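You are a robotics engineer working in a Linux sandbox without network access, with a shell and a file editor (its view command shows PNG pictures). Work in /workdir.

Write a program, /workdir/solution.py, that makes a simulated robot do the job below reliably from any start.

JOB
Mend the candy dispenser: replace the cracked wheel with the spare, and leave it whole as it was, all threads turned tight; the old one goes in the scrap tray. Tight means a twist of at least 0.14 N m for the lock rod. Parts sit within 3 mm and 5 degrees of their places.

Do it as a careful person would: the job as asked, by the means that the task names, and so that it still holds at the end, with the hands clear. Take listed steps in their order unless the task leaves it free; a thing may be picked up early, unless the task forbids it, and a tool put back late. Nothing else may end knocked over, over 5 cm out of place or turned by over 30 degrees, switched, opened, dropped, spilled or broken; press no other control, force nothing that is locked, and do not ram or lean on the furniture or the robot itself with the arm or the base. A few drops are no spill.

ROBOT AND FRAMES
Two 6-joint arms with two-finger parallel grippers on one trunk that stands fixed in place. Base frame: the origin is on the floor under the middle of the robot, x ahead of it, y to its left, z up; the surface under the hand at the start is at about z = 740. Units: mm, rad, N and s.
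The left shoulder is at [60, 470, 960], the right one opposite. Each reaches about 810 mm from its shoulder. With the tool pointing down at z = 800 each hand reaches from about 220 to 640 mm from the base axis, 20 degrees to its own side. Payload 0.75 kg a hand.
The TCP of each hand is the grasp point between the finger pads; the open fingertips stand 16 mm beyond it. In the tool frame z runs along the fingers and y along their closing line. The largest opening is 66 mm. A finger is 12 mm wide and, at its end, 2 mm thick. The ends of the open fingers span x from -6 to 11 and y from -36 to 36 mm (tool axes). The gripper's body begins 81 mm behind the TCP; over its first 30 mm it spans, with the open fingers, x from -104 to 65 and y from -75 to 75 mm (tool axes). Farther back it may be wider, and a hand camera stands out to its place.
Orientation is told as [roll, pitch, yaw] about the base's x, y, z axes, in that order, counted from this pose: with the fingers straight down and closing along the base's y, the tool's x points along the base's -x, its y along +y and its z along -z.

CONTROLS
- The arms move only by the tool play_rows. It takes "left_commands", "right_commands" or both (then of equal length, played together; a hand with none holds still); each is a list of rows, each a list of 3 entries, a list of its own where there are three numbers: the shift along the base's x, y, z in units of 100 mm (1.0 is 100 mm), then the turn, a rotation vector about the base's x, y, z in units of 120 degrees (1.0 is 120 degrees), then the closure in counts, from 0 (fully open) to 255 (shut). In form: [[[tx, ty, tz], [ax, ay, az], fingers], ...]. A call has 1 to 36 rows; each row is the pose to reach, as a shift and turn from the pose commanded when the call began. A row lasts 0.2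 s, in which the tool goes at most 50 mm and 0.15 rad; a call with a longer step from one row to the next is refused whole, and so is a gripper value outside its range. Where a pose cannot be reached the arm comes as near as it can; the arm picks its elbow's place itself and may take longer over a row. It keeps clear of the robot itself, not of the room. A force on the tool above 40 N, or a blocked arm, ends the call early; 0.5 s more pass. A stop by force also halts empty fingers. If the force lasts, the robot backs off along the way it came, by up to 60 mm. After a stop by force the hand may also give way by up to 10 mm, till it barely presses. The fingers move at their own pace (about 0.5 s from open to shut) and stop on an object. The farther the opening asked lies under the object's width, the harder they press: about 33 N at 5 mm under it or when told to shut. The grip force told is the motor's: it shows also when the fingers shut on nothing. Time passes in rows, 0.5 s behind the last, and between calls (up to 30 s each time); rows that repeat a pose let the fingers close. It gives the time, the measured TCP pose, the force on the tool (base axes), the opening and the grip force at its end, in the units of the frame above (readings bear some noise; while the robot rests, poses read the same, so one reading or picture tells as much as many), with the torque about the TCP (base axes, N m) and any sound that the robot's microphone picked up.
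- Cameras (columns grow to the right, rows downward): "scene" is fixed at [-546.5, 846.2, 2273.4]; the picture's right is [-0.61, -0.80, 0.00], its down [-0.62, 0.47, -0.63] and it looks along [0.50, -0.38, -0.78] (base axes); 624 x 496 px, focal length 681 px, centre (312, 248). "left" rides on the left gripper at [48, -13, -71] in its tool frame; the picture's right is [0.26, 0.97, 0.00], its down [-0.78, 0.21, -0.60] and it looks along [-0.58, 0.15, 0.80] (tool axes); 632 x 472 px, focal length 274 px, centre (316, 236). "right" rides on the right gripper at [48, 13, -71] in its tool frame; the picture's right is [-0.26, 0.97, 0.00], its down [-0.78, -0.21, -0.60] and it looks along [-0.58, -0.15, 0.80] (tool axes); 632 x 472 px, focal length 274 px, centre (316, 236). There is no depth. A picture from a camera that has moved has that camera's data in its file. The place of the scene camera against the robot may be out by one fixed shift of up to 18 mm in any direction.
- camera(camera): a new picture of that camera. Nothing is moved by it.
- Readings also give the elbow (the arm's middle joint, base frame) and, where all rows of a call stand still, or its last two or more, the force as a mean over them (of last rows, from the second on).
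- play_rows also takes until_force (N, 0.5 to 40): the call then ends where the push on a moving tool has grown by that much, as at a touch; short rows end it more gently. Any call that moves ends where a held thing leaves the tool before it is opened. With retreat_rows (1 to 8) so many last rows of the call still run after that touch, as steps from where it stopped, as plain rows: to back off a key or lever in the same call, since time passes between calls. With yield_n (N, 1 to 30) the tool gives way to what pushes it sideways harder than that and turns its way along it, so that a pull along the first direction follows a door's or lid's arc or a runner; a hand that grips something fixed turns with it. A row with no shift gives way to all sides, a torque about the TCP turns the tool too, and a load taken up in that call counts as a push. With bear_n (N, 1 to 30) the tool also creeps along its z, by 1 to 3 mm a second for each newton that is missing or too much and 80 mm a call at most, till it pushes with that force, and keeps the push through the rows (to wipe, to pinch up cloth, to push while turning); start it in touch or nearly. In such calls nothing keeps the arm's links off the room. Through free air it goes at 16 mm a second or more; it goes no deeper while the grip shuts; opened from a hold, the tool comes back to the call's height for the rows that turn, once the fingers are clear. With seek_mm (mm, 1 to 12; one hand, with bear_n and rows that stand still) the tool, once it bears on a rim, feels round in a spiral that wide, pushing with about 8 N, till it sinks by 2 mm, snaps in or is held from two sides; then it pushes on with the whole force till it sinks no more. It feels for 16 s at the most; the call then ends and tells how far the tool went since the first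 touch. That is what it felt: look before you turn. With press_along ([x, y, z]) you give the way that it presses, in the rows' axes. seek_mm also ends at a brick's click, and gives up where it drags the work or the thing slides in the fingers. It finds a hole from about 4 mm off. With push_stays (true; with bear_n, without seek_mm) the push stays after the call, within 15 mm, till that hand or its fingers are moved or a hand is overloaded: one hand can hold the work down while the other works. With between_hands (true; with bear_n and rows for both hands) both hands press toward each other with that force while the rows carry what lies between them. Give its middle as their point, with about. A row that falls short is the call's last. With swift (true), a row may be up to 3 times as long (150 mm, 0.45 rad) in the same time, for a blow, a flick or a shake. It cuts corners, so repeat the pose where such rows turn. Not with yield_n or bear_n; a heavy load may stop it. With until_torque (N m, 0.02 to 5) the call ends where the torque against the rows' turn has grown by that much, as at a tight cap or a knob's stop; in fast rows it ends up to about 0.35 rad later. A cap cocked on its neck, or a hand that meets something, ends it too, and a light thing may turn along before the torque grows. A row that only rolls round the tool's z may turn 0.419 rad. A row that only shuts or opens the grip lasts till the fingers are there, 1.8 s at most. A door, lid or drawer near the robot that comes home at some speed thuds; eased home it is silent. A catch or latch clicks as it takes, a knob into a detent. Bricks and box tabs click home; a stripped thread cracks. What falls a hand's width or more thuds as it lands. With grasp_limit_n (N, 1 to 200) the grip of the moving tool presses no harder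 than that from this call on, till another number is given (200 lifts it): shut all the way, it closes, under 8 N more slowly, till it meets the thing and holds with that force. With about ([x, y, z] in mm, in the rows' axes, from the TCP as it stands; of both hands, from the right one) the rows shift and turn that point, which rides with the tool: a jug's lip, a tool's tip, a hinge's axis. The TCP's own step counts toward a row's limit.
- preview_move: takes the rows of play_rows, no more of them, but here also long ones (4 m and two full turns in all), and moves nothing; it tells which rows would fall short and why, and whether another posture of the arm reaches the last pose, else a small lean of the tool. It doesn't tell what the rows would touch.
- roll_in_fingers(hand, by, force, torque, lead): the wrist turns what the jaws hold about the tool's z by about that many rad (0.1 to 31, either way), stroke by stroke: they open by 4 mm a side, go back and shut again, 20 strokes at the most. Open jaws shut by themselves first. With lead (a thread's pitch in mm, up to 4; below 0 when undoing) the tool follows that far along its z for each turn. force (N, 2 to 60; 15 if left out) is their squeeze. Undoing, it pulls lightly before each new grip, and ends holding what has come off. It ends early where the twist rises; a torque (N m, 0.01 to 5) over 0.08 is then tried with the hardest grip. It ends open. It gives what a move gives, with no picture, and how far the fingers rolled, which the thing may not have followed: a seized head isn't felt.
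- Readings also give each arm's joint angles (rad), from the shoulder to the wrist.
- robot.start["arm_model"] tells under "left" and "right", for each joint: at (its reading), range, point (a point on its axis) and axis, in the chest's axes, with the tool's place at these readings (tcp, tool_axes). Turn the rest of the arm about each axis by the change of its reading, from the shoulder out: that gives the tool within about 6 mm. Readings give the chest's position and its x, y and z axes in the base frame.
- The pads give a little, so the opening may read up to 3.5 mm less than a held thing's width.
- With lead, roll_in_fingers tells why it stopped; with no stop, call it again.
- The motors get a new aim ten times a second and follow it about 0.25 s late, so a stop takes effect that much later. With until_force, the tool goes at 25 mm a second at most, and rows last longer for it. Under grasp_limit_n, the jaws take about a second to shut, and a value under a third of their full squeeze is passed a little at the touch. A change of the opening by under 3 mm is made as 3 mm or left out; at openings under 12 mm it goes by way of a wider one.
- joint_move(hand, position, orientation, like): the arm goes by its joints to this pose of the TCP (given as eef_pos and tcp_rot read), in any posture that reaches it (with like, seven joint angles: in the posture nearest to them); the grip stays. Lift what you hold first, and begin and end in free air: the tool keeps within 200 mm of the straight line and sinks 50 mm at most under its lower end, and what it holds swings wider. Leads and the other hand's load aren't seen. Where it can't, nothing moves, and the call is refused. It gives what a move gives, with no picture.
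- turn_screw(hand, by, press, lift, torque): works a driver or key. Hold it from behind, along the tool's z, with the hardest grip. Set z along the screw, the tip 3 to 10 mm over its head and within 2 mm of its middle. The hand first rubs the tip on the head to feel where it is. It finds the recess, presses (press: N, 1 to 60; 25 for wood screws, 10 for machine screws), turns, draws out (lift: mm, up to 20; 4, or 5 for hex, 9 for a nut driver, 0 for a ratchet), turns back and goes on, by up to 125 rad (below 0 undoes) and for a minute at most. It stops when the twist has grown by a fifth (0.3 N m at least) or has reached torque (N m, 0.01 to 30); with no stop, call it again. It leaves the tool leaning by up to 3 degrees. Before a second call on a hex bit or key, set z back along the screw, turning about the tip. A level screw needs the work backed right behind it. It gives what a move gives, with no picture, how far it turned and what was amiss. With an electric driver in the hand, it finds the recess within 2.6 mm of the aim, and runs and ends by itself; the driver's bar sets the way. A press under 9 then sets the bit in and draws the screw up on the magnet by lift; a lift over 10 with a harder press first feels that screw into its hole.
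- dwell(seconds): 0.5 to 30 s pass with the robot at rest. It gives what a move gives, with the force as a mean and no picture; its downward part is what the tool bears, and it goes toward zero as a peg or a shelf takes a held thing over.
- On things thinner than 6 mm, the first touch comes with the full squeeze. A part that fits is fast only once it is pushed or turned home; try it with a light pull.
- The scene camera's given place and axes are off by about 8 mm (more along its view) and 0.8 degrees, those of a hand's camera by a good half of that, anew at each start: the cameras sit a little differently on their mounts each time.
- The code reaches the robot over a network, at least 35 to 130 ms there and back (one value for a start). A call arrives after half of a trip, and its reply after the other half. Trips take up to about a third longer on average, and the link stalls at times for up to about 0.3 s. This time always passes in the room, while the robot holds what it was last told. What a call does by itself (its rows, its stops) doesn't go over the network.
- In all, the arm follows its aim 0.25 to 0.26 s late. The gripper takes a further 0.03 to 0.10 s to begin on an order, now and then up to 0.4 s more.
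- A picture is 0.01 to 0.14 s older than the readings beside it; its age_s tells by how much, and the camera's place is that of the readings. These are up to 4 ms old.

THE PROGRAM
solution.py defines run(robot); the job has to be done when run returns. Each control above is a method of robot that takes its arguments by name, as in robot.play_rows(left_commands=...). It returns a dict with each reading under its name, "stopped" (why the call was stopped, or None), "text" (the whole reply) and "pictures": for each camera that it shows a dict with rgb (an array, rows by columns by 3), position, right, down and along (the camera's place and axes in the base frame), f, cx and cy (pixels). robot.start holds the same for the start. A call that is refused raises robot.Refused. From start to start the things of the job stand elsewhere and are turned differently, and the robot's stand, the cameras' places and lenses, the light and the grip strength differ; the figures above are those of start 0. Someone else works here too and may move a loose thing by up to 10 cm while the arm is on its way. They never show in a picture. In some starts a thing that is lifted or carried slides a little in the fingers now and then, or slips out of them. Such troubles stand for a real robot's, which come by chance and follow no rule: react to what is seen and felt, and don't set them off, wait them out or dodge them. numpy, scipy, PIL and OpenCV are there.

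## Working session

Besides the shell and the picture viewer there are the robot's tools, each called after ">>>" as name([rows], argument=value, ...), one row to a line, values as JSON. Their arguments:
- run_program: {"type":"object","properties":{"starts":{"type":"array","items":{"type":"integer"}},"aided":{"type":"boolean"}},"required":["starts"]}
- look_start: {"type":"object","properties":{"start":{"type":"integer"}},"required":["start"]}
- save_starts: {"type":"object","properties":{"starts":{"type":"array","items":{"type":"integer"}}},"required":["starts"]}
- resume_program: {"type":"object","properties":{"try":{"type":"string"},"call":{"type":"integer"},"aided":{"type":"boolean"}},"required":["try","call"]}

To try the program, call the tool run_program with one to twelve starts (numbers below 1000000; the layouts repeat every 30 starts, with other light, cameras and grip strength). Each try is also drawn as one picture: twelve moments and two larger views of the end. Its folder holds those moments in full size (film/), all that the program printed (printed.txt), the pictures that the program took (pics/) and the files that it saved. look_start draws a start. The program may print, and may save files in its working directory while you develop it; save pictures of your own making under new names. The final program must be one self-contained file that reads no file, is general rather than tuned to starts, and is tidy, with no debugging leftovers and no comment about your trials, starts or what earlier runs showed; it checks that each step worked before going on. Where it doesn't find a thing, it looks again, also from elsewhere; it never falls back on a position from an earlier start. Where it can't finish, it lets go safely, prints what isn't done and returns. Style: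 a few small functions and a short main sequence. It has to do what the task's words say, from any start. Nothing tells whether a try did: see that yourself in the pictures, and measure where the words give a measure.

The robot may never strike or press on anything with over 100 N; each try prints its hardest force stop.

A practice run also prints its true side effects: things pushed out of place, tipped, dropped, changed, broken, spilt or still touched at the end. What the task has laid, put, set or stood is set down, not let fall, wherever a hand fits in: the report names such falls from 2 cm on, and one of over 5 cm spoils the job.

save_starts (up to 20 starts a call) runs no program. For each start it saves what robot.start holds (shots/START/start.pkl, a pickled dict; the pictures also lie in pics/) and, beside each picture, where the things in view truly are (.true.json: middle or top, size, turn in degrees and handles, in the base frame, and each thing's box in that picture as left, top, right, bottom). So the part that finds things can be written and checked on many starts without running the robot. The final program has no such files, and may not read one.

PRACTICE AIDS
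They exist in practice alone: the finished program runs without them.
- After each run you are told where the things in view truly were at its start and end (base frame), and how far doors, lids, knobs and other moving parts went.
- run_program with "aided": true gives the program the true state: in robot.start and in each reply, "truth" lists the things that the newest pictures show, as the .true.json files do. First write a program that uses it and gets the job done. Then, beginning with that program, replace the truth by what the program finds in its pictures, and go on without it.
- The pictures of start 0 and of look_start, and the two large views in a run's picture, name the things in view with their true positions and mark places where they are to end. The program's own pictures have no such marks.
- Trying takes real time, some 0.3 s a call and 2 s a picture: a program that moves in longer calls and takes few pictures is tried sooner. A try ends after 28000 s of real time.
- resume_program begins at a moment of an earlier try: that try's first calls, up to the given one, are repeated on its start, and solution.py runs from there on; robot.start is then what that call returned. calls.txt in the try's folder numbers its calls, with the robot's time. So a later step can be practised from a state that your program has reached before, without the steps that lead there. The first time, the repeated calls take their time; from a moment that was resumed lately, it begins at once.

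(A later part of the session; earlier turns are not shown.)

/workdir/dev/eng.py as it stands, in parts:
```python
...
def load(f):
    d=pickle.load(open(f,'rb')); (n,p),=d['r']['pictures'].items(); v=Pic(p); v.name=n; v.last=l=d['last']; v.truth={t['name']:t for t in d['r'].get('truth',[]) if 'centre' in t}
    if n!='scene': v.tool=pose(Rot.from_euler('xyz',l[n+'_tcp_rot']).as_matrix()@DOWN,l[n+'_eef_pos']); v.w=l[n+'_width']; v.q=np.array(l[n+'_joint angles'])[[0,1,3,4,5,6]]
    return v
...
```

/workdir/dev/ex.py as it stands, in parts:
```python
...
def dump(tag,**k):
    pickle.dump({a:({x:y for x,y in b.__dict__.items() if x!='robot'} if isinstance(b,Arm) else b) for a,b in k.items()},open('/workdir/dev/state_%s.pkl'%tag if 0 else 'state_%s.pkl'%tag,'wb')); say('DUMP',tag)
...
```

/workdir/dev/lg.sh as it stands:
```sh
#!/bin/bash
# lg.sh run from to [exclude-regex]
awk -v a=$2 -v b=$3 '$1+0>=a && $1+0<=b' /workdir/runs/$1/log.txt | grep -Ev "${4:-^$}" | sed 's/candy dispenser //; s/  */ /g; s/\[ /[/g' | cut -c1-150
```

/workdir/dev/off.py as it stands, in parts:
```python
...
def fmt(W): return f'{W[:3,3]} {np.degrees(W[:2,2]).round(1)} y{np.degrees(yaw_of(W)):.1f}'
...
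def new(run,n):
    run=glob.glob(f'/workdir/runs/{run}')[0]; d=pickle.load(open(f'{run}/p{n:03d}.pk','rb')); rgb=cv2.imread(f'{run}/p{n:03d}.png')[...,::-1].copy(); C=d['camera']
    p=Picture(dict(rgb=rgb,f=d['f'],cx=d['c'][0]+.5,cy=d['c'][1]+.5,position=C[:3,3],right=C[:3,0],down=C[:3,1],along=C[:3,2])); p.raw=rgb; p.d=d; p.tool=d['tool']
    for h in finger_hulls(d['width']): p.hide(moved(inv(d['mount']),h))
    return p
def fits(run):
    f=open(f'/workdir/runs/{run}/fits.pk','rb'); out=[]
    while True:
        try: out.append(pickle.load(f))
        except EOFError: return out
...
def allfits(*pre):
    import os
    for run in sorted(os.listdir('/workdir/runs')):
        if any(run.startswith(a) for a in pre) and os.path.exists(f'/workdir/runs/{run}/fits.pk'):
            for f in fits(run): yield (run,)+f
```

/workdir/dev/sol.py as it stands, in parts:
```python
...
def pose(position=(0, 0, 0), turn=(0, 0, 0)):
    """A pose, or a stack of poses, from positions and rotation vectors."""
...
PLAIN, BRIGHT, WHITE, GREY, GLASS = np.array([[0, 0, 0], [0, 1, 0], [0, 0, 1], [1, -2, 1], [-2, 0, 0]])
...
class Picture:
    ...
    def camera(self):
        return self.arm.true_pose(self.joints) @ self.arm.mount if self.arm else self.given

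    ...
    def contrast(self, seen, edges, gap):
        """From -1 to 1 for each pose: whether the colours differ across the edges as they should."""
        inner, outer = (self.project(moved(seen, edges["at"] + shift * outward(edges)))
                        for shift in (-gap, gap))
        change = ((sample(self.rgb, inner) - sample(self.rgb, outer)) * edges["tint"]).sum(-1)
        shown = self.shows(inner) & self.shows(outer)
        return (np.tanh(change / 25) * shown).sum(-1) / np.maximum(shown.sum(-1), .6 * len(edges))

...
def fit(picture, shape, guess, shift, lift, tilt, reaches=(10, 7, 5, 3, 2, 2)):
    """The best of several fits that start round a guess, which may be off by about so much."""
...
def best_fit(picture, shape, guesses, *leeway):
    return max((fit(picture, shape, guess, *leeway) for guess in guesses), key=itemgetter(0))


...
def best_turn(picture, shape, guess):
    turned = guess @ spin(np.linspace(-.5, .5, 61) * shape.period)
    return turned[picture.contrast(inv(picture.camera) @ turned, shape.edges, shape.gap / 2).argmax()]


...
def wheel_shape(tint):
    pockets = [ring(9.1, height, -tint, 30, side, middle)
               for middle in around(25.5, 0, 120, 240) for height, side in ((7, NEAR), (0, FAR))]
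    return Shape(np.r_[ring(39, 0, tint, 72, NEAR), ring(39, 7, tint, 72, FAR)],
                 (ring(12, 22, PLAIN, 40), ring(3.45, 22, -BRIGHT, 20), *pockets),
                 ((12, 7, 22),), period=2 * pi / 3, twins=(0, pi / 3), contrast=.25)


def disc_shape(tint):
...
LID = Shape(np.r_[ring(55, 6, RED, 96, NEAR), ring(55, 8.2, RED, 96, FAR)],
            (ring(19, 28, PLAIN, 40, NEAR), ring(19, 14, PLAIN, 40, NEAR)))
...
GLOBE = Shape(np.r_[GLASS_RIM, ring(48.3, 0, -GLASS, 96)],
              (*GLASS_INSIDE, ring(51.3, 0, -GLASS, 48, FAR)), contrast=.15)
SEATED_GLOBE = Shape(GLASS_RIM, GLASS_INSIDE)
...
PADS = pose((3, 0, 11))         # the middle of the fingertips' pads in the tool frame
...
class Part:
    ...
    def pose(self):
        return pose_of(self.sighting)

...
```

```bash
cd /workdir; cat dev/off.py; cat > dev/stats.py <<'EOF'
import sys,glob,pickle,numpy as np,collections,re,os
# per-shape share statistics, using the log lines: correct if near the truth
names={'GLOBE':'globe','SEATED_GLOBE':'globe','LID':'lid','WHEEL_WHITE':'spare','WHEEL_BROWN':'cracked','WHEEL_BRIGHT':'cracked','DISC_GREY':'disc','DISC_BRIGHT':'disc','TRAY':'tray','BASE':'base','KNOB':'rod'}
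res=collections.defaultdict(list)
for d in sum([glob.glob(f'/workdir/runs/{r}_start*') for r in sys.argv[1:]],[]):
    truth={}; ctx=''
    for l in open(d+'/log.txt'):
        m=re.search(r'TRUE (.*?) \[(.*)\]',l)
        if m: truth[m[1]]=np.array(m[2].split(),float); continue
        m=re.search(r'PIC (\d+) (\w+) \[(.*?)\]',l)
        if m: pic=int(m[1]); tool=np.array(m[3].split(),float)
        m=re.search(r'fit (\w+) \(([\d.]+) \[(.*?)\].* c(-?[\d.]+)',l)
        if m:
            at=np.array(m[3].split(),float)
            res[m[1]].append((os.path.basename(d),pic,float(m[2]),float(m[4]),at,tool,dict(truth)))
print(list(truth))
pickle.dump(dict(res),open('/tmp/stats.pk','wb'))
EOF
python3 dev/stats.py 039 041
```

```text
# offline helpers: load the real program from src and old experiment pictures
import sys,glob,pickle,types,numpy as np,cv2
from v0 import draw,save,truth
np.set_printoptions(precision=2,suppress=True,linewidth=170)
S=types.ModuleType('sol'); sys.modules['sol']=S
src=''.join(open(f).read() for f in sorted(glob.glob('/workdir/src/[a-z]_*.py')))
open('/workdir/dev/sol.py','w').write(src); exec(compile(src,'/workdir/dev/sol.py','exec'),S.__dict__)
from sol import *
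def old(f):
    d=pickle.load(open(f+'.pkl','rb')); (n,p),=d['r']['pictures'].items(); pic=Picture(p); tool,mount=pickle.load(open(f+'.T','rb')); pic.given=tool@mount; pic.tool=tool; pic.raw=p['rgb']
    for h in finger_hulls(d['last'][n+'_width']): pic.hide(moved(inv(mount),h))
    pic.truth={t['name'].split()[-1]:t for t in d['r'].get('truth',[]) if 'centre' in t}; return pic
def overlay(pic,items,k=2,crop=None):
    im=cv2.resize(np.uint8(getattr(pic,'raw',pic.rgb)),None,fx=k,fy=k,interpolation=cv2.INTER_CUBIC)
    for (sh,W),col in zip(items,[(0,255,255),(255,0,255),(255,255,0),(0,0,255)]*5):
        T=inv(pic.camera)@W; u=pic.project(moved(T,sh.in_sight(inv(T)[:3,3])['at'])); draw(im,u[pic.shows(u)],col,k)
    if crop:
        sh,W=items[0]; u=(pic.project(moved(inv(pic.camera)@W,sh.edges['at'])).mean(0)*k).astype(int); u=np.clip(u,0,[im.shape[1],im.shape[0]])+crop; im=cv2.copyMakeBorder(im,crop,crop,crop,crop,0); im=im[u[1]-crop:u[1]+crop,u[0]-crop:u[0]+crop]
    return im
def fmt(W): return f'{W[:3,3]} {np.degrees(W[:2,2]).round(1)} y{np.degrees(yaw_of(W)):.1f}'
def bundle(pics,Ws,model,th,free,spread,iters=4):
    th=dict(th); spread=np.array(spread,float); W0=list(Ws)
    for it in range(iters):
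        H=np.eye(len(free))*1e-1; g=np.zeros(len(free)); R=[]; reach=4 if it<2 else 2
        for i,p in enumerate(pics):
            sh=model(th); s,Ws[i]=fit_from(p,sh,W0[i],spread,np.zeros(6),(5,4,reach)); T=inv(p.camera)@Ws[i]; eye=inv(T)[:3,3]; e=sh.in_sight(eye)
            u=p.project(moved(T,e['at'])); t=p.project(moved(T,e['at']+.05*e['along']))-u; n=t[:,::-1]*(1,-1)/norm(t,axis=1)[:,None]
            r,w=p.edges_near(u,n,e['tint'],reach); w=w*p.shows(u)/(1+(r/(reach/3))**2); R.append(r[w>0])
            A=np.array([((p.project(moved(T@pose(x[:3],x[3:]),e['at']))-u)*n).sum(1)/1e-4 for x in 1e-4*np.eye(6)]).T
            B=np.array([((p.project(moved(T,model({**th,k:th[k]+1e-6}).in_sight(eye)['at']))-u)*n).sum(1)/1e-6 for k in free]).T
            Ai=inv((A.T*w)@A+np.diag(spread**-2)); BA=(B.T*w)@A; H+=(B.T*w)@B-BA@Ai@BA.T; g+=B.T@(w*r)
        for k,d in zip(free,np.linalg.solve(H,g)): th[k]+=d
    print({k:f'{th[k]:.2f}+-{s*.4:.2f}' for k,s in zip(free,np.sqrt(np.diag(inv(H))))},'med',np.median(np.abs(np.concatenate(R))).round(2))
    return th
def new(run,n):
    run=glob.glob(f'/workdir/runs/{run}')[0]; d=pickle.load(open(f'{run}/p{n:03d}.pk','rb')); rgb=cv2.imread(f'{run}/p{n:03d}.png')[...,::-1].copy(); C=d['camera']
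    p=Picture(dict(rgb=rgb,f=d['f'],cx=d['c'][0]+.5,cy=d['c'][1]+.5,position=C[:3,3],right=C[:3,0],down=C[:3,1],along=C[:3,2])); p.raw=rgb; p.d=d; p.tool=d['tool']
    for h in finger_hulls(d['width']): p.hide(moved(inv(d['mount']),h))
    return p
def fits(run):
    f=open(f'/workdir/runs/{run}/fits.pk','rb'); out=[]
    while True:
        try: out.append(pickle.load(f))
        except EOFError: return out
def shape_named(n): return S.__dict__[n] if n in S.__dict__ else S.__dict__[n.split('_')[0].lower()+'_shape'](S.__dict__[(n+'_WHITE').split('_')[1]])
def allfits(*pre):
    import os
    for run in sorted(os.listdir('/workdir/runs')):
        if any(run.startswith(a) for a in pre) and os.path.exists(f'/workdir/runs/{run}/fits.pk'):
            for f in fits(run): yield (run,)+f
['candy dispenser base', 'spare', 'brush disc', 'candy dispenser globe', 'candy dispenser lid', 'lock rod', 'cracked wheel', 'scrap tray', 'leaflet']
```

```bash
cd /workdir; grep -n "PIC" runs/041_start24/log.txt | awk '$0~/229|231/' | cut -c1-150; cat dev/show.py
```

```text
30: 10   25.9   PIC 3 right [ 231.4 -159.1 1073. ][-0.1 -0.1]y-0.2 err [ 0.2  0.2 -1.6  0.8  0. ] -0.6
45: 14   37.2   PIC 5 right [ 229.1 -469.6 1069.8][-0.3 -0.1]y0.2 err [ 0.3 -0.  -3.1  1.3 -1.8] 0.5
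73: 22   62.5   PIC 9 left [ 231.6  160.5 1070.7][ 0.  -0.1]y0.2 err [-0.1 -0.1 -0.6 -2.  -0. ] -0.2
516:229  510.2     PIC 48 left [319.3 463.2 902.5][-0.1 -0. ]y-1.6 err [-0.1 -1.3  0.1 -2.1 -1.7] -4.6
519:231  513.9     PIC 49 left [317.6 482.  926. ][-0.6  0.1]y-1.6 err [-0.1 -1.3  0.1 -2.1 -1.7] -4.6
# show.py run cols n n n : pictures with their best fits
from off import *
run=sys.argv[1]; F=fits(run); ims=[]
for n in map(int,sys.argv[3:]):
    p=new(run,n); best={}
    for m,name,g,w,s,a in F:
        if m==n and s>best.get(name,(.3,))[0]: best[name]=(s,p.camera@w)
    im=overlay(p,[(shape_named(k),v[1]) for k,v in best.items()],k=1); cv2.putText(im,f'{n} '+' '.join(f'{k} {v[0]:.2f}' for k,v in best.items()),(5,465),0,.5,(255,255,0)); ims.append(cv2.resize(im,(632,472)))
save('/workdir/m.png',ims,int(sys.argv[2]))
```

```bash
cd /workdir/dev; python3 show.py 041_start24 2 48 49; cat > /tmp/s2.py <<'EOF'
import pickle,numpy as np
np.set_printoptions(precision=2,suppress=True,linewidth=200)
R=pickle.load(open('/tmp/stats.pk','rb'))
names={'GLOBE':'candy dispenser globe','SEATED_GLOBE':'candy dispenser globe','LID':'candy dispenser lid','WHEEL_WHITE':'spare','WHEEL_BROWN':'cracked wheel','WHEEL_BRIGHT':'cracked wheel','DISC_GREY':'brush disc','DISC_BRIGHT':'brush disc','TRAY':'scrap tray','BASE':'candy dispenser base','KNOB':'lock rod'}
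for k,v in R.items():
    good={};bad=[]
    for run,pic,s,c,at,tool,tr in v:
        t=tr.get(names[k])
        if t is None: continue
        if np.linalg.norm(at[:2]-t[:2])<32:
            if tool[2]<1060 and np.linalg.norm(tool[:2]-at[:2])<70: good[run,pic]=max(good.get((run,pic),(0,)),(s,c))
        else: bad.append((s,c,run,pic))
    g=np.array(list(good.values()))
    print(k,len(g),'share pct',np.percentile(g[:,0],[0,1,5,25,50]),'contrast',np.percentile(g[:,1],[0,1,5,50]))
    print('   lowest',[(a[0][2:],a[1],b[0]) for a,b in sorted(good.items(),key=lambda x:x[1])[:6]])
    print('   wrong',[(s,c,r[2:],p) for s,c,r,p in sorted(bad)[::-1][:5]])
EOF
python3 /tmp/s2.py
```

```text
TRAY 53 share pct [0.85 0.87 0.88 1.   1.  ] contrast [0.81 0.89 0.98 1.  ]
   lowest [('1_start25', 29, 0.85), ('9_start29', 26, 0.88), ('9_start5', 30, 0.88), ('1_start21', 26, 0.88), ('9_start29', 32, 0.9), ('1_start28', 26, 0.91)]
   wrong [(1.0, 0.9, '1_start24', 0), (1.0, 0.9, '9_start10', 4), (1.0, 0.86, '1_start20', 1), (1.0, 0.78, '1_start24', 7), (1.0, 0.78, '1_start24', 7)]
LID 428 share pct [0.75 0.78 0.83 0.93 0.97] contrast [0.54 0.6  0.71 1.  ]
   lowest [('9_start8', 16, 0.75), ('9_start16', 16, 0.76), ('1_start19', 16, 0.76), ('9_start7', 16, 0.77), ('1_start21', 16, 0.78), ('1_start23', 16, 0.79)]
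   wrong [(0.57, 0.36, '1_start29', 7), (0.54, 0.36, '9_start29', 7), (0.53, 0.5, '9_start17', 2), (0.53, 0.34, '9_start4', 11), (0.52, 0.51, '9_start8', 2)]
WHEEL_WHITE 197 share pct [0.23 0.63 0.71 0.8  0.86] contrast [0.19 0.38 0.54 0.8 ]
   lowest [('1_start0', 41, 0.23), ('1_start0', 42, 0.25), ('1_start29', 41, 0.65), ('1_start20', 38, 0.66), ('1_start28', 38, 0.68), ('1_start26', 38, 0.69)]
   wrong [(0.97, 0.96, '9_start18', 2), (0.97, 0.96, '9_start15', 2), (0.82, 0.72, '9_start15', 4), (0.79, 0.96, '9_start15', 3), (0.76, 0.82, '9_start15', 1)]
KNOB 93 share pct [0.88 0.9  0.91 0.98 1.  ] contrast [0.76 0.78 0.79 0.82]
   lowest [('9_start8', 66, 0.88), ('9_start5', 84, 0.9), ('9_start18', 64, 0.9), ('9_start8', 69, 0.9), ('9_start18', 61, 0.9), ('9_start10', 67, 0.92)]
   wrong []
DISC_BRIGHT 235 share pct [0.75 0.77 0.8  0.87 0.91] contrast [0.69 0.87 0.9  0.99]
   lowest [('1_start27', 50, 0.75), ('1_start27', 47, 0.77), ('1_start28', 47, 0.77), ('1_start24', 78, 0.77), ('1_start24', 47, 0.78), ('1_start26', 47, 0.78)]
   wrong []
SEATED_GLOBE 69 share pct [0.61 0.66 0.7  0.76 0.79] contrast [0.15 0.15 0.18 0.39]
   lowest [('1_start25', 18, 0.61), ('9_start15', 18, 0.69), ('1_start25', 17, 0.69), ('1_start27', 18, 0.7), ('1_start23', 18, 0.71), ('9_start5', 22, 0.71)]
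   wrong []
GLOBE 123 share pct [0.51 0.54 0.61 0.68 0.78] contrast [-0.33 -0.32 -0.08  0.39]
   lowest [('9_start5', 71, 0.51), ('9_start8', 54, 0.54), ('9_start8', 53, 0.54), ('9_start8', 56, 0.55), ('9_start8', 55, 0.57), ('9_start7', 59, 0.6)]
   wrong [(0.52, -0.06, '1_start24', 77), (0.45, 0.18, '1_start24', 52)]
DISC_GREY 112 share pct [0.74 0.75 0.78 0.85 0.9 ] contrast [-0.06 -0.03  0.04  0.76]
   lowest [('9_start8', 47, 0.74), ('9_start16', 45, 0.75), ('1_start21', 44, 0.76), ('1_start25', 46, 0.77), ('1_start19', 46, 0.77), ('1_start19', 47, 0.77)]
   wrong []
BASE 176 share pct [0.84 0.85 0.88 0.93 0.96] contrast [0.43 0.5  0.56 0.95]
   lowest [('9_start5', 27, 0.84), ('9_start5', 50, 0.85), ('1_start26', 23, 0.85), ('1_start25', 35, 0.86), ('1_start25', 23, 0.86), ('1_start25', 25, 0.86)]
   wrong []
WHEEL_BRIGHT 54 share pct [0.67 0.67 0.68 0.71 0.73] contrast [0.42 0.43 0.46 0.61]
   lowest [('1_start27', 23, 0.67), ('9_start10', 23, 0.67), ('9_start10', 26, 0.68), ('9_start10', 25, 0.68), ('1_start21', 23, 0.69), ('9_start15', 24, 0.7)]
   wrong []
WHEEL_BROWN 126 share pct [0.56 0.59 0.65 0.8  0.87] contrast [0.13 0.24 0.32 0.73]
   lowest [('9_start5', 36, 0.56), ('9_start5', 35, 0.58), ('9_start29', 37, 0.63), ('9_start29', 34, 0.63), ('9_start29', 31, 0.64), ('9_start29', 43, 0.64)]
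   wrong [(0.47, 0.67, '9_start5', 44)]
```

View /workdir/m.png

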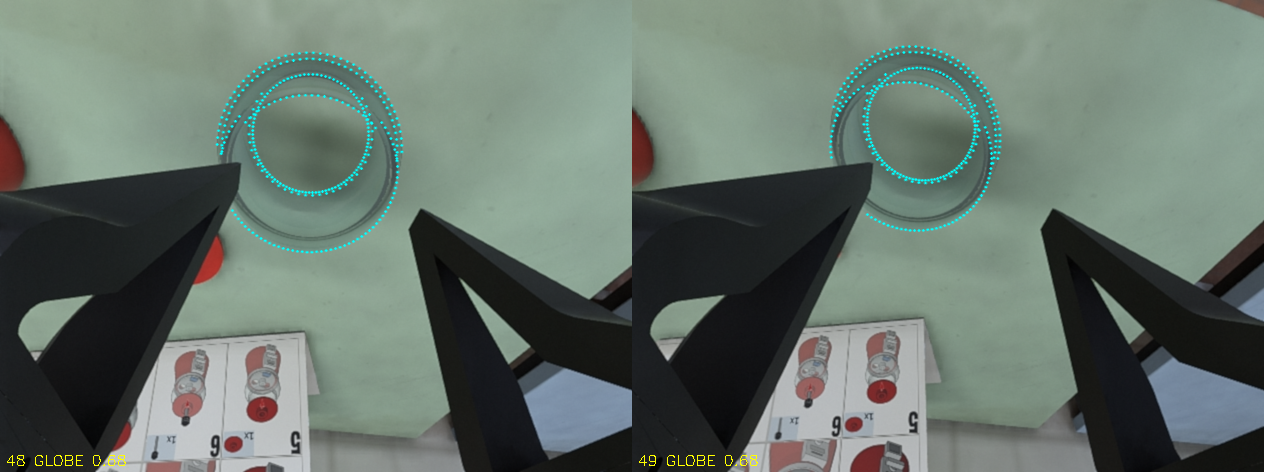

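```bash
cd /workdir; for r in runs/039_start* runs/041_start*; do grep -h "fit GLOBE" $r/log.txt | awk -v r=$(basename $r) '{$1=$1; print r, $0}' ; done | python3 -c "
import sys,re
for l in sys.stdin:
    m=re.search(r'\(([\d.]+) \[(.*?)\]',l); z=float(m[2].split()[2]); s=float(m[1])
    c=float(l.split(' c')[-1])
    if (z>750 and .45<s<.66) or (z<750 and s>.6 and c<.3): print(re.sub(r'\s+',' ',l.replace('fit GLOBE','')))
"
```

```text
039_start10 251 553.1 (0.65 [418.1 194.1 859.3][ 0.2 -0.2]y-1.1) d [-0.1 -0.1 -0. ] c0.33 
039_start10 251 553.1 (0.50 [420.3 197.8 852.6][-0.9 -3.7]y-1.2) d [-0.3 -1.1 1.9] c0.16 
039_start15 230 509.6 (0.52 [422.3 150.8 850. ][ 1. -5.2]y-1.1) d [ 0.3 -2.9 0.2] c0.23 
039_start15 232 512.6 (0.63 [420.6 144.5 859. ][ 0.3 -0.2]y-1.0) d [-0.2 0.1 -0.1] c0.15 
039_start15 232 512.6 (0.52 [425.1 147.4 846.7][-3.5 -3.4]y-1.2) d [ 2.5 -5.4 -2.5] c0.21 
039_start5 298 664.0 (0.49 [464.4 144.1 861.5][ 0.4 -3.3]y-0.2) d [-3.3 2.9 0.3] c-0.17 
039_start5 298 664.0 (0.51 [474.4 141. 856.3][-2.3 0.8]y-0.2) d [ 2.4 1.5 -2. ] c0.27 
039_start5 300 666.8 (0.52 [463.7 145. 863. ][ 0.3 -3.7]y-0.2) d [-2.1 2.4 3. ] c-0.15 
039_start5 300 666.8 (0.61 [470.3 143.2 859.9][ 0.1 -1.2]y-0.2) d [2.3 1.5 0. ] c0.46 
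039_start7 253 542.8 (0.60 [403.2 137.2 859.3][-0.4 -0.4]y2.0) d [ 0. -0. -0.2] c0.11 
039_start7 253 542.8 (0.47 [405.4 140.2 846. ][-0.8 -3.7]y2.0) d [ 0.9 -5.6 -3.5] c0.11 
039_start8 238 526.5 (0.54 [443.6 119.3 863. ][ 3.9 -1.7]y1.4) d [-2.3 0.7 1.9] c0.07 
039_start8 240 529.2 (0.54 [443.1 120.6 864.7][ 3.6 -0.9]y1.4) d [-2.5 3.3 2.8] c0.01 
039_start8 246 540.0 (0.57 [451. 116. 861.9][-0.3 -0.5]y1.1) d [ 3.9 -1.1 0.3] c0.14 
039_start8 250 546.6 (0.55 [448.5 116.5 862.2][ 0.4 -0.5]y1.2) d [ 3.4 -1. 0.5] c0.11 
039_start8 250 546.6 (0.49 [445.5 114.4 851.9][0.8 6.2]y1.2) d [ 3.5 0.3 -1. ] c0.27 
039_start9 250 572.7 (0.62 [436.2 140.9 860.1][ 1.5 -0.8]y-1.8) d [-3.9 2.4 0.6] c-0.33 
039_start9 250 572.7 (0.51 [440.7 144.6 850.6][-0.6 -3.5]y-1.8) d [ 0.3 -1.2 1.3] c0.02 
041_start21 235 514.6 (0.63 [326.1 120.3 859.3][-0.2 -1.8]y-0.0) d [-0.3 3.4 -1.1] c-0.16 
041_start21 235 514.6 (0.48 [329.8 120.5 845.5][-1.8 -1.8]y-0.1) d [-0.1 -6.8 -0.7] c0.00 
041_start24 249 551.9 (0.64 [338.9 460.2 742. ][-0.4 -0.7]y29.9) d [-6.1 10.2 2. ] c0.10 
041_start25 253 554.2 (0.65 [299.9 242.9 859.5][-0.5 -0.7]y0.6) d [ 1.9 1.4 -0.9] c0.08 
041_start25 253 554.2 (0.48 [302.9 244.9 849.3][-2.4 -3.1]y0.6) d [-1.9 -0.2 2.1] c-0.04 
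041_start25 255 556.9 (0.62 [299. 242. 860.1][-0.2 -0.1]y0.4) d [-0. 0.1 -0.1] c0.22 
041_start26 230 505.8 (0.65 [306.7 306.7 860.7][ 0.1 -0.5]y0.6) d [ 1.4 2.7 -0.3] c-0.03 
041_start26 230 505.8 (0.47 [309.2 308.8 849. ][-0.7 -2.3]y0.6) d [ 2.2 -4. 1.2] c0.01 
041_start26 232 508.4 (0.62 [305.4 305.3 860.6][-0.3 -0.7]y0.8) d [ 0.3 -0. -0. ] c0.07 
041_start26 232 508.4 (0.46 [305.7 313.1 850.6][-0.1 -6.1]y0.8) d [0.6 0.8 1.5] c0.20 
041_start27 240 539.1 (0.64 [310.1 94.6 859.1][0.7 0.5]y0.0) d [-2.4 -0.1 -0.4] c-0.28 
041_start27 240 539.1 (0.47 [315.7 93. 853.4][-2.7 2.3]y0.1) d [-0.6 1.7 -0.3] c0.19 
041_start28 237 506.2 (0.65 [444.8 343.4 862. ][-0. -0.4]y-0.2) d [3.1 1.7 0.3] c0.11 
041_start28 237 506.2 (0.48 [446. 346.1 851.8][-0.4 -2.8]y-0.3) d [ 3.8 -3.3 3.3] c0.00 
```

```bash
cd /workdir; dev/lg.sh 041_start29 286 332 "plan|fit.*0\.[0-4]" | cut -c1-135
```

```text
286 663.2 TRUE lid [377. 269. 809. -50. 0.]
286 663.2 TRUE lock rod [378. 269. 790. -53. 0.]
286 663.2 go 5 [380.6 259.6 829.4][-0. 0.]y-36.1 miss [-0.5 0. -3.2] F10
287 665.4 TRUE lid [377. 269. 831. -50. 0.]
287 665.4 TRUE lock rod [378. 269. 812. -53. 0.]
287 665.4 go 6 [380.5 259.7 851.5][-0.1 -0.1]y-36.2 miss [-0.5 0.1 -2.2] F10
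287 665.4 fetch -> [336.1 0.3 912. ][0. 0.]y1.7
287 665.4 line_up left [336.1 0.3 912. ][0. 0.]y1.7 
287 665.4 glance left dispenser 
288 671.9 TRUE lid [473. 144. 1020. -73. 0.]
288 671.9 TRUE lock rod [473. 144. 1001. -76. 0.]
288 671.9 go 26 [473. 133.7 1040.9][0.2 -0.2]y-59.7 miss [1. -0.7 0.9] F2
289 671.9 PIC 59 left [473. 133.7 1040.9][0.2 -0.2]y-59.7 err [-0.1 0.1 -2.7 -1.3 -0.1] 1.4
290 677.9 TRUE lid [338. 6. 946. -79. 1.]
290 677.9 TRUE lock rod [339. 6. 927. -82. 1.]
290 677.9 go 19 [336.3 -2.9 966.7][-0.1 0.3]y-65.7 miss [-1. -0.1 -4. ] F33
291 677.9 PIC 60 left [336.3 -2.9 966.7][-0.1 0.3]y-65.7 err [-0.1 0.1 -2.7 -1.3 -0.1] 1.4
291 677.9 enter left [336. 0.1 912. ][0. 0.]y1.5 6 
292 679.8 TRUE lid [340. 7. 948. -79. 1.]
292 679.8 TRUE lock rod [340. 7. 929. -82. 1.]
292 679.8 go 3 [337.9 -1.9 969.5][-0.3 0.6]y-65.7 miss [0.5 0.9 -1.3] F32
293 679.8 PIC 61 left [337.9 -1.9 969.5][-0.3 0.6]y-65.7 err [-0.1 0.1 -2.7 -1.3 -0.1] 1.4
294 681.6 STOPPED stopped in row 6 (left hand): the force on the tool passed its limit at 40 N (the readings are from after the stop); 
294 681.6 TRUE globe [340. 7. 876. -77. 0.]
294 681.6 TRUE lid [340. 9. 930. -78. 2.]
294 681.6 TRUE lock rod [341. 9. 914. -97. 3.]
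294 681.6 TROUBLE stopped in row 6 (left hand): the force on the tool passed its limit at 40 N (the readings are from after the stop); 
294 681.6 recover stopped in row 6 (left hand): the force on the tool passed its limit at 40 N (the readings are from after the stop); 
295 683.6 TRUE brush disc [339. 7. 843. -78. 0.]
295 683.6 TRUE globe [340. 8. 876. -77. 0.]
295 683.6 TRUE lid [339. 8. 943. -78. 2.]
295 683.6 TRUE lock rod [338. 7. 924. -99. 2.]
295 683.6 go 4 [338. -2.8 966.5][-0.5 1.3]y-65.9 miss [-0.7 -1.3 -7.3] F27
295 683.6 set_down left [340. 200. 740.][0. 0.]y31.3 
296 691.3 TRUE lid [339. 205. 779. -48. 2.]
296 691.3 TRUE lock rod [340. 205. 790. -69. 4.]
296 691.3 go 29 [342.9 196. 802.6][-0. -0.]y-35.6 miss [0.3 -2.1 -2.2] F7
297 692.1 TRUE lid [339. 206. 779. -49. 2.]
297 692.1 TRUE lock rod [340. 207. 790. -69. 6.]
298 692.1 PIC 62 left [342.9 196.6 801.9][-0.1 0. ]y-36.1 err [-0.1 0.1 -2.7 -1.3 -0.1] 1.4
299 694.5 TRUE lid [340. 206. 765. -49. 0.]
299 694.5 TRUE lock rod [340. 208. 790. -69. 6.]
299 694.5 go 5 [343.9 196.3 788.3][0.3 1.4]y-36.3 miss [0. -0.6 1.5] F13
300 696.7 TRUE lid [342. 205. 754. -49. 0.]
300 696.7 TRUE lock rod [341. 204. 790. -68. 0.]
300 696.7 go 5 [345.1 194.9 776.8][0.6 1.1]y-36.6 miss [1.2 -1.9 4.1] F9
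301 698.1 TRUE lid [341. 205. 754. -49. 0.]
301 698.1 jaws 56.7 57.4 [345.5 194.9 776.1][0.6 1. ]y-36.6 F4
302 701.1 go 9 [344.1 193.5 877.4][0.6 1.1]y-36.9 miss [-0.3 0.4 -0.6] F9
302 701.1 put_back lid 
302 701.1 locate left dispenser 
303 705.1 go 14 [322.8 22.4 954.4][0.2 -0.2]y-59.4 miss [-0.5 0.8 2.4] F24
304 706.5 jaws 66.0 65.9 [322.8 22.4 955.1][0.2 -0.2]y-59.6 F2
305 706.5 PIC 63 left [322.8 22.4 955.1][0.2 -0.2]y-59.6 err [-0.1 0.1 -2.7 -1.3 -0.1] 1.4
305 706.5 fetch left lid <1> 
305 706.5 locate left lid 
306 711.4 go 14 [324.2 214.6 912.2][0.1 -0.2]y-44.3 miss [0.4 -0.1 2.2] F7
307 711.4 PIC 64 left [324.2 214.6 912.2][0.1 -0.2]y-44.3 err [-0.1 0. -2.7 -1.2 -0.2] 0.8
307 711.4 pick left lid [2.1 -2.1 34. ][0. -0.]y-45.0 
308 715.1 go 10 [343.5 196.8 876.3][0.1 -0.3]y-14.6 miss [-0.5 -0.9 0.3] F7
309 715.1 PIC 65 left [343.5 196.8 876.3][0.1 -0.3]y-14.6 err [-0. 0.1 -2.8 -1.3 -0.1] 1.1
310 716.8 jaws 56.7 57.0 [342.8 197.5 875.7][-0. -0.1]y-14.6 F3
311 719.2 go 6 [344.3 196. 809.8][0.2 -0.2]y-14.8 miss [0.3 -1. 0.5] F6
312 721.6 go 7 [343.5 197.1 773.4][-0. 0.]y-14.7 miss [-0.6 0. -0.8] F5
313 722.9 TRUE lid [342. 205. 754. -50. 0.]
313 722.9 jaws 0 37.0 [343.6 197.1 773.4][-0. 0.]y-14.9 F2
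314 724.9 TRUE lid [342. 205. 769. -50. 0.]
314 724.9 go 4 [343.5 197.1 788.1][-0.1 0.2]y-14.9 miss [-0. -0. -1.3] F9
315 726.9 TRUE lid [342. 205. 791. -50. 0.]
315 726.9 go 5 [343.5 196.9 810.3][-0.1 0.2]y-15.1 miss [-0. -0.2 -0.1] F10
316 728.9 TRUE lid [342. 204. 812. -50. 0.]
316 728.9 TRUE lock rod [341. 204. 793. -68. 0.]
316 728.9 go 5 [343.7 196.8 831.1][-0.1 0.1]y-15.2 miss [0.2 -0.3 -0.3] F9
317 730.9 TRUE lid [341. 205. 832. -50. 0.]
317 730.9 TRUE lock rod [340. 205. 813. -68. 0.]
317 730.9 go 5 [342.5 197.8 851.4][-0.3 0.2]y-15.4 miss [-1.1 0.7 -1. ] F11
317 730.9 fetch -> [335.9 0.1 912. ][0. 0.]y1.6
317 730.9 line_up left [335.9 0.1 912. ][0. 0.]y1.6 
317 730.9 glance left dispenser 
318 738.4 TRUE lid [155. -49. 1019. -95. 0.]
318 738.4 TRUE lock rod [154. -48. 1000. -112. 0.]
318 738.4 go 30 [151.9 -53.5 1039.7][-0.1 0.1]y-59.9 miss [0.1 -0.4 -0.3] F28
319 738.4 PIC 66 left [151.9 -53.5 1039.7][-0.1 0.1]y-59.9 err [-0.1 0.1 -2.8 -1.3 -0. ] 1.1
320 744.5 TRUE lid [339. 6. 946. -79. 0.]
320 744.5 TRUE lock rod [339. 7. 928. -97. 0.]
320 744.5 go 20 [337.7 -1.5 966.3][-0. 0.3]y-44.1 miss [0.6 0.2 -3.3] F24
321 744.5 PIC 67 left [337.7 -1.5 966.3][-0. 0.3]y-44.1 err [-0.1 0.1 -2.8 -1.3 -0. ] 1.1
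321 744.5 enter left [335.6 -0.3 912. ][0. 0.]y1.4 6 
322 746.4 TRUE lid [339. 7. 948. -79. 1.]
322 746.4 TRUE lock rod [338. 8. 930. -97. 1.]
322 746.4 go 3 [337.1 -0.4 968.2][-0.2 0.5]y-44.0 miss [0. 1.3 -1.3] F11
323 746.4 PIC 68 left [337.1 -0.4 968.2][-0.2 0.5]y-44.0 err [-0.1 0.1 -2.8 -1.3 -0. ] 1.1
324 748.5 TRUE lid [340. 6. 938. -79. 1.]
324 748.5 TRUE lock rod [339. 7. 920. -96. 1.]
324 748.5 go 4 [337.7 -1.5 958.3][0. 0.5]y-44.0 miss [0.6 0.2 2.8] F26
325 750.2 TRUE lid [339. 7. 949. -79. 1.]
325 750.2 TRUE lock rod [338. 7. 931. -97. 1.]
325 750.2 go 3 [337.2 -1.4 969.3][-0.1 0.8]y-44.1 miss [0.1 0.4 -1.3] F21
326 752.2 TRUE globe [339. 8. 876. -77. 0.]
326 752.2 TRUE lid [336. 9. 933. -76. 2.]
326 752.2 TRUE lock rod [336. 9. 915. 90. 3.]
326 752.2 go 4 [336.7 -1.6 954. ][-0.2 0.8]y-44.1 miss [-0.3 0.1 -1.6] F32
327 754.0 TRUE globe [338. 8. 876. -77. 0.]
327 754.0 TRUE lid [338. 7. 929. -77. 2.]
327 754.0 TRUE lock rod [339. 7. 913. 90. 0.]
327 754.0 go 4 [338.7 -2.5 949.8][0.2 0.1]y-44.1 miss [1.7 -0.8 4.2] F32
328 755.4 STOPPED stopped in row 5 (left hand): the force on the tool passed its limit at 40 N (the readings are from after the stop); 
328 755.4 TRUE base [329. 7. 802. -79. 0.]
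328 755.4 TRUE spare [340. 9. 821. -80. 0.]
328 755.4 TRUE brush disc [340. 9. 843. -79. 0.]
328 755.4 TRUE globe [341. 9. 876. -79. 0.]
328 755.4 TRUE lid [337. 9. 938. -79. 2.]
328 755.4 TRUE lock rod [337. 9. 919. 90. 2.]
328 755.4 TROUBLE stopped in row 5 (left hand): the force on the tool passed its limit at 40 N (the readings are from after the stop); 
328 755.4 recover stopped in row 5 (left hand): the force on the tool passed its limit at 40 N (the readings are from after the stop); 
329 757.4 TRUE globe [339. 9. 876. -80. 0.]
329 757.4 TRUE lid [338. 10. 948. -96. 7.]
329 757.4 TRUE lock rod [337. 11. 929. 120. 7.]
329 757.4 go 4 [337.7 0.8 973.2][-0.5 1.1]y-44.0 miss [0.5 1.7 -9.5] F31
329 757.4 set_down left [340. 220. 740.][0. 0.]y1.4 
330 765.1 TRUE globe [340. 8. 876. -79. 0.]
330 765.1 TRUE lid [338. 228. 770. -95. 6.]
330 765.1 TRUE lock rod [342. 226. 790. 114. 12.]
330 765.1 go 29 [342.1 218.6 795.5][-0.3 0.7]y-43.8 miss [0.6 -0. -8.1] F7
331 765.9 TRUE lid [338. 228. 773. -96. 6.]
331 765.9 TRUE lock rod [340. 226. 790. 115. 11.]
332 765.9 PIC 69 left [341.4 218.6 797.7][-0.5 0.6]y-44.3 err [-0.1 0.1 -2.8 -1.3 -0. ] 1.1
332 765.9 fit LID (0.87 [337. 222. 758.8][4.8 -3.2]y1.3) d [-2.7 1.8 -5.4] c0.84
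```

```bash
cd /workdir; python3 - <<'EOF'
import json,glob,numpy as np
out=[]
for s in range(30):
    for f in glob.glob(f'shots/{s}/**/*scene*.true.json',recursive=True):
        d=json.load(open(f)); d=d if isinstance(d,list) else d.get('things',d)
        for t in d:
            if 'lid' in t['name'] and 'centre' in t: out.append((round(np.hypot(t['centre'][0]-60,t['centre'][1]-470)),s))
print(sorted(set(out))[::-1])
EOF
for r in runs/041_start*; do echo -n "$(basename $r): "; grep -o " F[0-9]*$" $r/log.txt | tr -d ' F' | sort -n | tail -4 | tr '\n' ' '; echo; done; dev/lg.sh 041_start29 345 372 "plan|fit.*0\.[0-4]|PIC|lock rod" | cut -c1-110
```

```text
[(551, 2), (542, 29), (534, 1), (521, 5), (519, 16), (517, 8), (508, 9), (501, 18), (486, 15), (475, 7), (469, 23), (458, 20), (456, 24), (453, 27), (453, 11), (451, 10), (443, 21), (434, 17), (420, 3), (417, 6), (414, 22), (412, 4), (406, 13), (404, 28), (384, 12), (354, 0), (347, 14), (332, 25), (327, 19), (299, 26)]
041_start0: 25 26 31 32 
041_start19: 24 26 28 29 
041_start20: 21 22 27 31 
041_start21: 20 24 26 29 
041_start22: 24 27 27 33 
041_start23: 25 27 28 30 
041_start24: 25 28 29 29 
041_start25: 21 23 25 30 
041_start26: 21 22 22 25 
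041_start27: 21 24 25 29 
041_start28: 19 25 26 30 
041_start29: 33 33 33 33 
345 792.4 go 6 [342.5 217.6 808.6][0.4 -0.1]y-44.8 miss [0.3 -0.4 -0.4] F6
346 794.8 go 7 [342.8 217. 775. ][0.5 -0. ]y-44.7 miss [0.5 -1.1 0.9] F6
347 796.1 jaws 0 37.0 [342.8 217. 774.9][0.5 -0. ]y-44.7 F2
348 798.1 TRUE lid [340. 226. 769. -95. 0.]
348 798.1 go 4 [343.3 216.7 789.5][0.6 0.1]y-44.8 miss [0.5 -0.3 -1.4] F10
349 800.1 TRUE lid [338. 227. 790. -95. 0.]
349 800.1 go 5 [342. 217.6 810.3][0.4 0. ]y-44.8 miss [-0.9 0.6 -1.6] F10
350 802.1 TRUE lid [340. 227. 810. -96. 0.]
350 802.1 go 5 [343.3 217.5 830.7][0.3 0. ]y-45.0 miss [0.5 0.5 -2.2] F10
351 804.1 TRUE lid [339. 227. 831. -96. 0.]
351 804.1 go 5 [342.8 217.9 852.2][0.2 -0.1]y-45.0 miss [-0.1 0.9 -1.8] F10
351 804.1 fetch -> [336.7 2.6 912. ][0. 0.]y1.6
351 804.1 line_up left [336.7 2.6 912. ][0. 0.]y1.6 
351 804.1 glance left dispenser 
352 811.7 TRUE lid [155. -48. 1021. -110. 1.]
352 811.7 go 31 [153.5 -53.9 1043. ][0.2 -0.9]y-59.5 miss [-0.1 -1.4 3. ] F7
354 817.7 TRUE lid [340. 11. 946. -94. 1.]
354 817.7 go 19 [339.5 1.9 967. ][0.4 0.7]y-43.2 miss [0.2 1.7 -4.3] F32
355 817.7 TRUE lid [340. 11. 945. -94. 1.]
355 817.7 enter left [336.7 2.7 912. ][0. 0.]y1.0 6 
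356 819.4 TRUE lid [340. 11. 947. -94. 1.]
356 819.4 go 3 [339.6 2.1 968.9][0.2 0.6]y-43.5 miss [0.4 1.9 -2.4] F7
358 821.7 TRUE lid [340. 10. 934. -94. 1.]
358 821.7 go 4 [339.1 1.6 955.9][-0. 0.9]y-43.5 miss [-0.2 1.4 -1.4] F8
359 823.7 TRUE lid [340. 9. 952. -94. 0.]
359 823.7 go 4 [339.5 0.1 973.5][0.3 0.2]y-43.9 miss [0.4 -0. 1.1] F12
360 825.7 TRUE lid [340. 8. 936. -94. 0.]
360 825.7 go 5 [339.3 -0.4 958.1][0.3 0.1]y-44.0 miss [0.1 -0.6 0.8] F28
361 827.4 TRUE lid [339. 9. 927. -90. 1.]
361 827.4 go 4 [338.6 -0.3 948.9][0.3 -0.1]y-43.9 miss [-0.6 -0.5 1.6] F30
362 829.0 TRUE lid [339. 9. 926. -90. 0.]
362 829.0 go 3 [338.5 -0.2 948.6][0.6 -0.6]y-43.9 miss [-0.7 -0.4 5.2] F27
363 830.4 jaws 56.7 56.2 [338.7 -0. 948.5][0.7 -0.5]y-44.0 F9
364 833.6 go 9 [330. 15.4 1051.6][0.8 -0.6]y-43.9 miss [-7.4 14.6 1.1] F7
364 833.6 locate left lid 
365 836.4 go 9 [324.5 25. 1032. ][0.1 -0. ]y-59.2 miss [0.6 0.7 2. ] F31
366 837.8 jaws 66.0 65.9 [324.6 24.6 1031.7][0. -0.2]y-59.4 F7
367 837.8 sits_home lid 
367 837.8 knob_rise 
367 837.8 locate left lid 
369 841.4 go 8 [335.4 3. 997.8][0.1 -0.3]y-59.5 miss [-0.2 0.1 0.8] F33
370 841.4 knob_rise -> (5.38 [336.8 3. 945. ][0.2 0.3]y-16.5)
370 841.4 sits_home -> True
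370 841.4 tighten_rod 
370 841.4 knob_rise 
370 841.4 locate left lid 
371 844.9 go 8 [323.1 24.6 1031. ][0. 0.]y-59.6 miss [0.2 0.1 1. ] F31
```

```bash
cd /workdir; cat > dev/tilts.py <<'EOF'
import sys,glob,re,os,numpy as np
for d in sorted(sum([glob.glob(f'/workdir/runs/{r}_start*') for r in sys.argv[1:]],[])):
    last={}; out=[]
    for l in open(d+'/log.txt'):
        m=re.search(r'TRUE (.*?) \[(.*)\]',l)
        if m and 'rod' not in m[1]:
            v=np.array(m[2].split(),float); n=m[1].split()[-1]
            if v[4]>3 and abs(v[4]-last.get(n,0))>2: out.append(f'{n}@{l.split()[0]}:{v[4]:.0f}/z{v[2]:.0f}')
            last[n]=v[4]
    if out: print(os.path.basename(d),' '.join(out))
EOF
python3 dev/tilts.py 035 038 039 041; dev/lg.sh 041_start0 176 200 "plan|fit.*0\.[0-1]|lock rod" | cut -c1-120 | head -60
```

```text
039_start8 lid@276:8/z948
039_start9 lid@289:4/z931 lid@293:5/z930
041_start0 spare@194:31/z1020 spare@205:13/z762 spare@207:157/z755
041_start29 lid@329:7/z948
176 403.4 PIC 35 left [274.2 227.8 951.5][0.2 0. ]y-48.8 err [0. 0.2 -0.8 2.8 -0.4] 1.8
176 403.4 fetch left spare wheel <3> 
176 403.4 locate left spare wheel 
177 409.3 go 20 [246.7 -55.4 972.2][-0. 0.]y-70.5 miss [0.4 0.2 1.2] F31
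178 409.3 PIC 36 left [246.7 -55.4 972.2][-0. 0.]y-70.5 err [0. 0.2 -0.8 2.8 -0.3] 1.9
178 409.3 fit WHEEL_WHITE (0.78 [191.2 -121.1 738.9][0. 0.7]y41.5) d [1.5 -2. -1.1] c0.70
179 415.3 go 17 [182.7 -80.2 973.4][0.1 -0.6]y-77.5 miss [-2.9 16.2 2.4] F10
180 415.3 PIC 37 left [182.7 -80.2 973.4][0.1 -0.6]y-77.5 err [-0.1 0.3 -0.8 2.8 -0.2] 1.6
180 415.3 fit WHEEL_WHITE (0.76 [191.7 -121.2 739.7][-0.4 0.4]y41.4) d [-4.3 -0.4 -0.3] c0.66
180 415.3 fit WHEEL_WHITE (0.59 [191.7 -121.2 739.4][-0.5 0.2]y80.6) d [-4.2 -0.5 -0.6] c0.66
180 415.3 fit WHEEL_WHITE (0.76 [191.7 -121.2 739.7][-0.5 0.4]y41.5) d [-4.3 -0.4 -0.3] c0.66
180 415.3 TROUBLE the spare wheel is out of reach
180 415.3 recover the spare wheel is out of reach 
181 417.6 jaws 66.0 65.9 [182.8 -78.9 967.3][0.1 0.2]y-77.5 F25
182 419.8 go 5 [179. -62.8 1010.3][0.1 0.2]y-77.4 miss [-3.8 16.3 3. ] F8
182 419.8 put_back spare wheel 
182 419.8 locate left dispenser 
183 425.9 go 24 [272.9 230. 951.5][-0.4 0.3]y-48.2 miss [-1. 0.9 -0.5] F6
184 425.9 PIC 38 left [272.9 230. 951.5][-0.4 0.3]y-48.2 err [-0.1 0.2 -0.8 2.9 -0.3] 1.2
184 425.9 fetch left spare wheel <3> 
184 425.9 set_aside spare wheel right {'taker': <<run_path>.Arm object at 0x7feae7ca92b0>}
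184 425.9 locate right spare wheel 
185 432.2 go 23 [229.3 468.7 1070. ][-0. 0.3]y-0.5 miss [-0.7 -1.3 -0. ] F10
186 439.1 go 27 [182.9 -144.1 970.9][-0. -0.2]y69.5 miss [0.1 0.4 -0.1] F6
187 439.1 PIC 39 right [182.9 -144.1 970.9][-0. -0.2]y69.5 err [0.1 0.1 -2.1 1. -2.4] 2.8
187 439.1 fit WHEEL_WHITE (0.71 [206.1 -123.7 739.2][-0.7 -0.5]y41.2) d [-0.5 -2.6 -0.8] c0.65
187 439.1 fit WHEEL_WHITE (0.57 [206.2 -123.6 738.6][-0.7 -0.4]y121.2) d [-0.4 -2.5 -1.4] c0.65
187 439.1 fit WHEEL_WHITE (0.71 [206.1 -123.7 739.2][-0.7 -0.5]y41.2) d [-0.5 -2.6 -0.8] c0.65
187 439.1 pick right spare wheel [0.3 -0.3 26.4][-12. 12.]y135.0 
189 450.1 go 39 [215.2 -124.8 795.8][-16. 1.7]y176.0 miss [0. -0.2 -0.7] F6
190 450.1 PIC 40 right [215.2 -124.8 795.8][-16. 1.7]y176.0 err [0.2 0.1 -2.1 1. -2.4] 3.2
190 450.1 fit WHEEL_WHITE (0.87 [204.5 -124.1 740.7][0.3 0.2]y41.1) d [-1.4 -0.5 0.7] c0.84
190 450.1 fit WHEEL_WHITE (0.64 [204.5 -124.1 740.7][0.2 0.3]y99.5) d [-1.4 -0.6 0.7] c0.84
190 450.1 fit WHEEL_WHITE (0.87 [204.5 -124.1 740.7][0.3 0.2]y41.1) d [-1.4 -0.5 0.7] c0.84
191 452.3 jaws 41.3 41.8 [215.2 -123.9 794.9][-16. 1.6]y176.3 F3
192 454.7 go 6 [205.9 -123. 766.2][-17. 1.3]y176.3 miss [0.5 0.3 -0.4] F7
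193 456.1 TRUE spare [204. -119. 751. 162. 0.]
193 456.1 jaws 0 22.0 [205.7 -123. 766.4][-17. 1.3]y176.3 F3
193 456.1 set_down right [300. 20. 740.][0. 0.]y-48.8 
194 464.1 TRUE spare [297. 22. 1020. 61. 31.]
195 468.1 TRUE spare [298. 25. 777. 61. 31.]
195 468.1 go 47 [299.7 20.2 796.4][1.4 16.6]y86.1 miss [-0.6 0.8 0.2] F6
196 468.1 PIC 41 right [299.7 20.2 796.4][1.4 16.6]y86.1 err [0.1 -0.1 -2.1 1.2 -2.6] 1.6
196 468.1 fit WHEEL_WHITE (0.23 [299.6 21.3 773.2][-0.3 5.7]y-44.0) d [0.2 0.6 3. ] c0.38
196 468.1 fit WHEEL_WHITE (0.23 [300.2 18.6 772. ][-0.6 10.6]y-54.5) d [0.6 0. 1.6] c0.31
197 471.0 TRUE spare [299. 28. 769. 61. 30.]
197 471.0 go 6 [300.9 23.4 787.7][1.7 17.7]y86.3 miss [0.6 4.1 11.5] F13
197 471.0 TROUBLE something is in the way of the spare wheel
197 471.0 recover something is in the way of the spare wheel 
198 473.0 TRUE spare [299. 28. 789. 61. 30.]
198 473.0 go 4 [301. 23.2 807.5][2. 17.7]y86.3 miss [0.1 -0.2 -0.2] F9
198 473.0 set_down right [300. 20. 740.][0. 0.]y-48.9 
199 475.4 TRUE spare [297. 23. 776. 61. 31.]
199 475.4 go 6 [298.7 18.9 794.6][1.2 16.5]y86.3 miss [-1.5 -0.5 -1.6] F5
200 475.4 PIC 42 right [298.7 18.9 794.6][1.2 16.5]y86.3 err [0.1 -0.1 -2.1 1.2 -2.6] 1.6
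200 475.4 fit WHEEL_WHITE (0.25 [299.2 17.1 770.3][2.1 10.5]y-51.4) d [0.6 -0. 1.7] c0.34
```

```bash
cd /workdir/dev; cat > absent.py <<'EOF'
from off import *
from multiprocessing import Pool
import collections
SH=dict(spare=(wheel_shape(WHITE),70,'spare'),cracked=(wheel_shape(BRIGHT),70,'cracked wheel'),disc=(disc_shape(BRIGHT),94,'brush disc'),globe=(SEATED_GLOBE,94,'candy dispenser globe'),lid=(LID,172,'candy dispenser lid'))
def one(f):
    run,n,name,g,w,s,a=f; p=new(run,n); tr=p.d['truth']; W=p.camera@w
    if p.d['width']<60 or not tr: return []
    b=tr['candy dispenser base']; there={k:norm(tr[v[2]][:2]-b[:2])<25 for k,v in SH.items() if v[2] in tr}; out=[]
    for k,(sh,z,nm) in SH.items():
        if there.get(k,True) or (k in('spare','cracked') and (there.get('spare') or there.get('cracked'))): continue
        G=[best_turn(p,sh,pose((*W[:2,3],740+z)))]
        s1,F=best_fit(p,sh,G,.7,1,.005,(5,3,2,2)); s2,F2=best_fit(p,sh,G,3,4,.05)
        out.append((k,s1,s2,p.contrast(inv(p.camera)@F2,sh.outline,sh.gap)))
    return out
F=[f for f in allfits('039','041') if f[2] in('BASE','DISC_BRIGHT') and f[5]>.75][::3]
R=collections.defaultdict(list)
for o in Pool(8).map(one,F):
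    for k,*v in o: R[k].append(v)
for k,v in R.items(): print(k,len(v),np.percentile(v,[50,95,100],axis=0).T)
EOF
nproc; time python3 absent.py
python3 - <<'EOF'
import sys; sys.path.insert(0,'/workdir/dev')
from off import *
import time
F=fits('041_start0')
for n in (41,42):
    p=new('041_start0',n); g=[f for f in F if f[0]==n][0][2]; exp=p.camera@g; sh=wheel_shape(WHITE)
    L=[(sl,x,y) for sl in range(0,15,3) for x in np.arange(-7,8)*.04 for y in np.arange(-17,18)*.04]
    SL=PADS@np.array([pose((0,0,sl),(x,y,0)) for sl,x,y in L])@inv(PADS)
    t=time.time(); sl=p.tool@SL@inv(p.tool)@exp; c=p.contrast(inv(p.camera)@sl,sh.edges,1.5); i=c.argmax(); s,W=fit(p,sh,sl[i],3,3,.05); print(L[i],c[i],s,fmt(W),time.time()-t)
EOF
```

```text
2
lid 141 [[0.16 0.24 0.29]
 [0.22 0.33 0.43]
 [0.   0.16 0.22]]
globe 93 [[0.24 0.37 0.41]
 [0.31 0.42 0.44]
 [0.17 0.34 0.41]]
spare 9 [[0.23 0.35 0.36]
 [0.31 0.41 0.41]
 [0.39 0.49 0.49]]
cracked 9 [[0.21 0.35 0.36]
 [0.31 0.41 0.43]
 [0.39 0.44 0.44]]
disc 44 [[ 0.18  0.28  0.32]
 [ 0.33  0.4   0.43]
 [-0.09  0.51  0.61]]
(0, np.float64(0.08), np.float64(0.56)) 0.23476162985131824 0.8187919463087249 [299.35  14.33 767.97] [ 2.1 29.7] y-52.1 0.3320279121398926
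(0, np.float64(0.08), np.float64(0.56)) 0.24120375004922012 0.8120805369127517 [298.36  12.97 766.19] [ 2.1 29.7] y-51.8 0.27657508850097656
real	0m39.834s
user	1m16.769s
sys	0m0.763s
```

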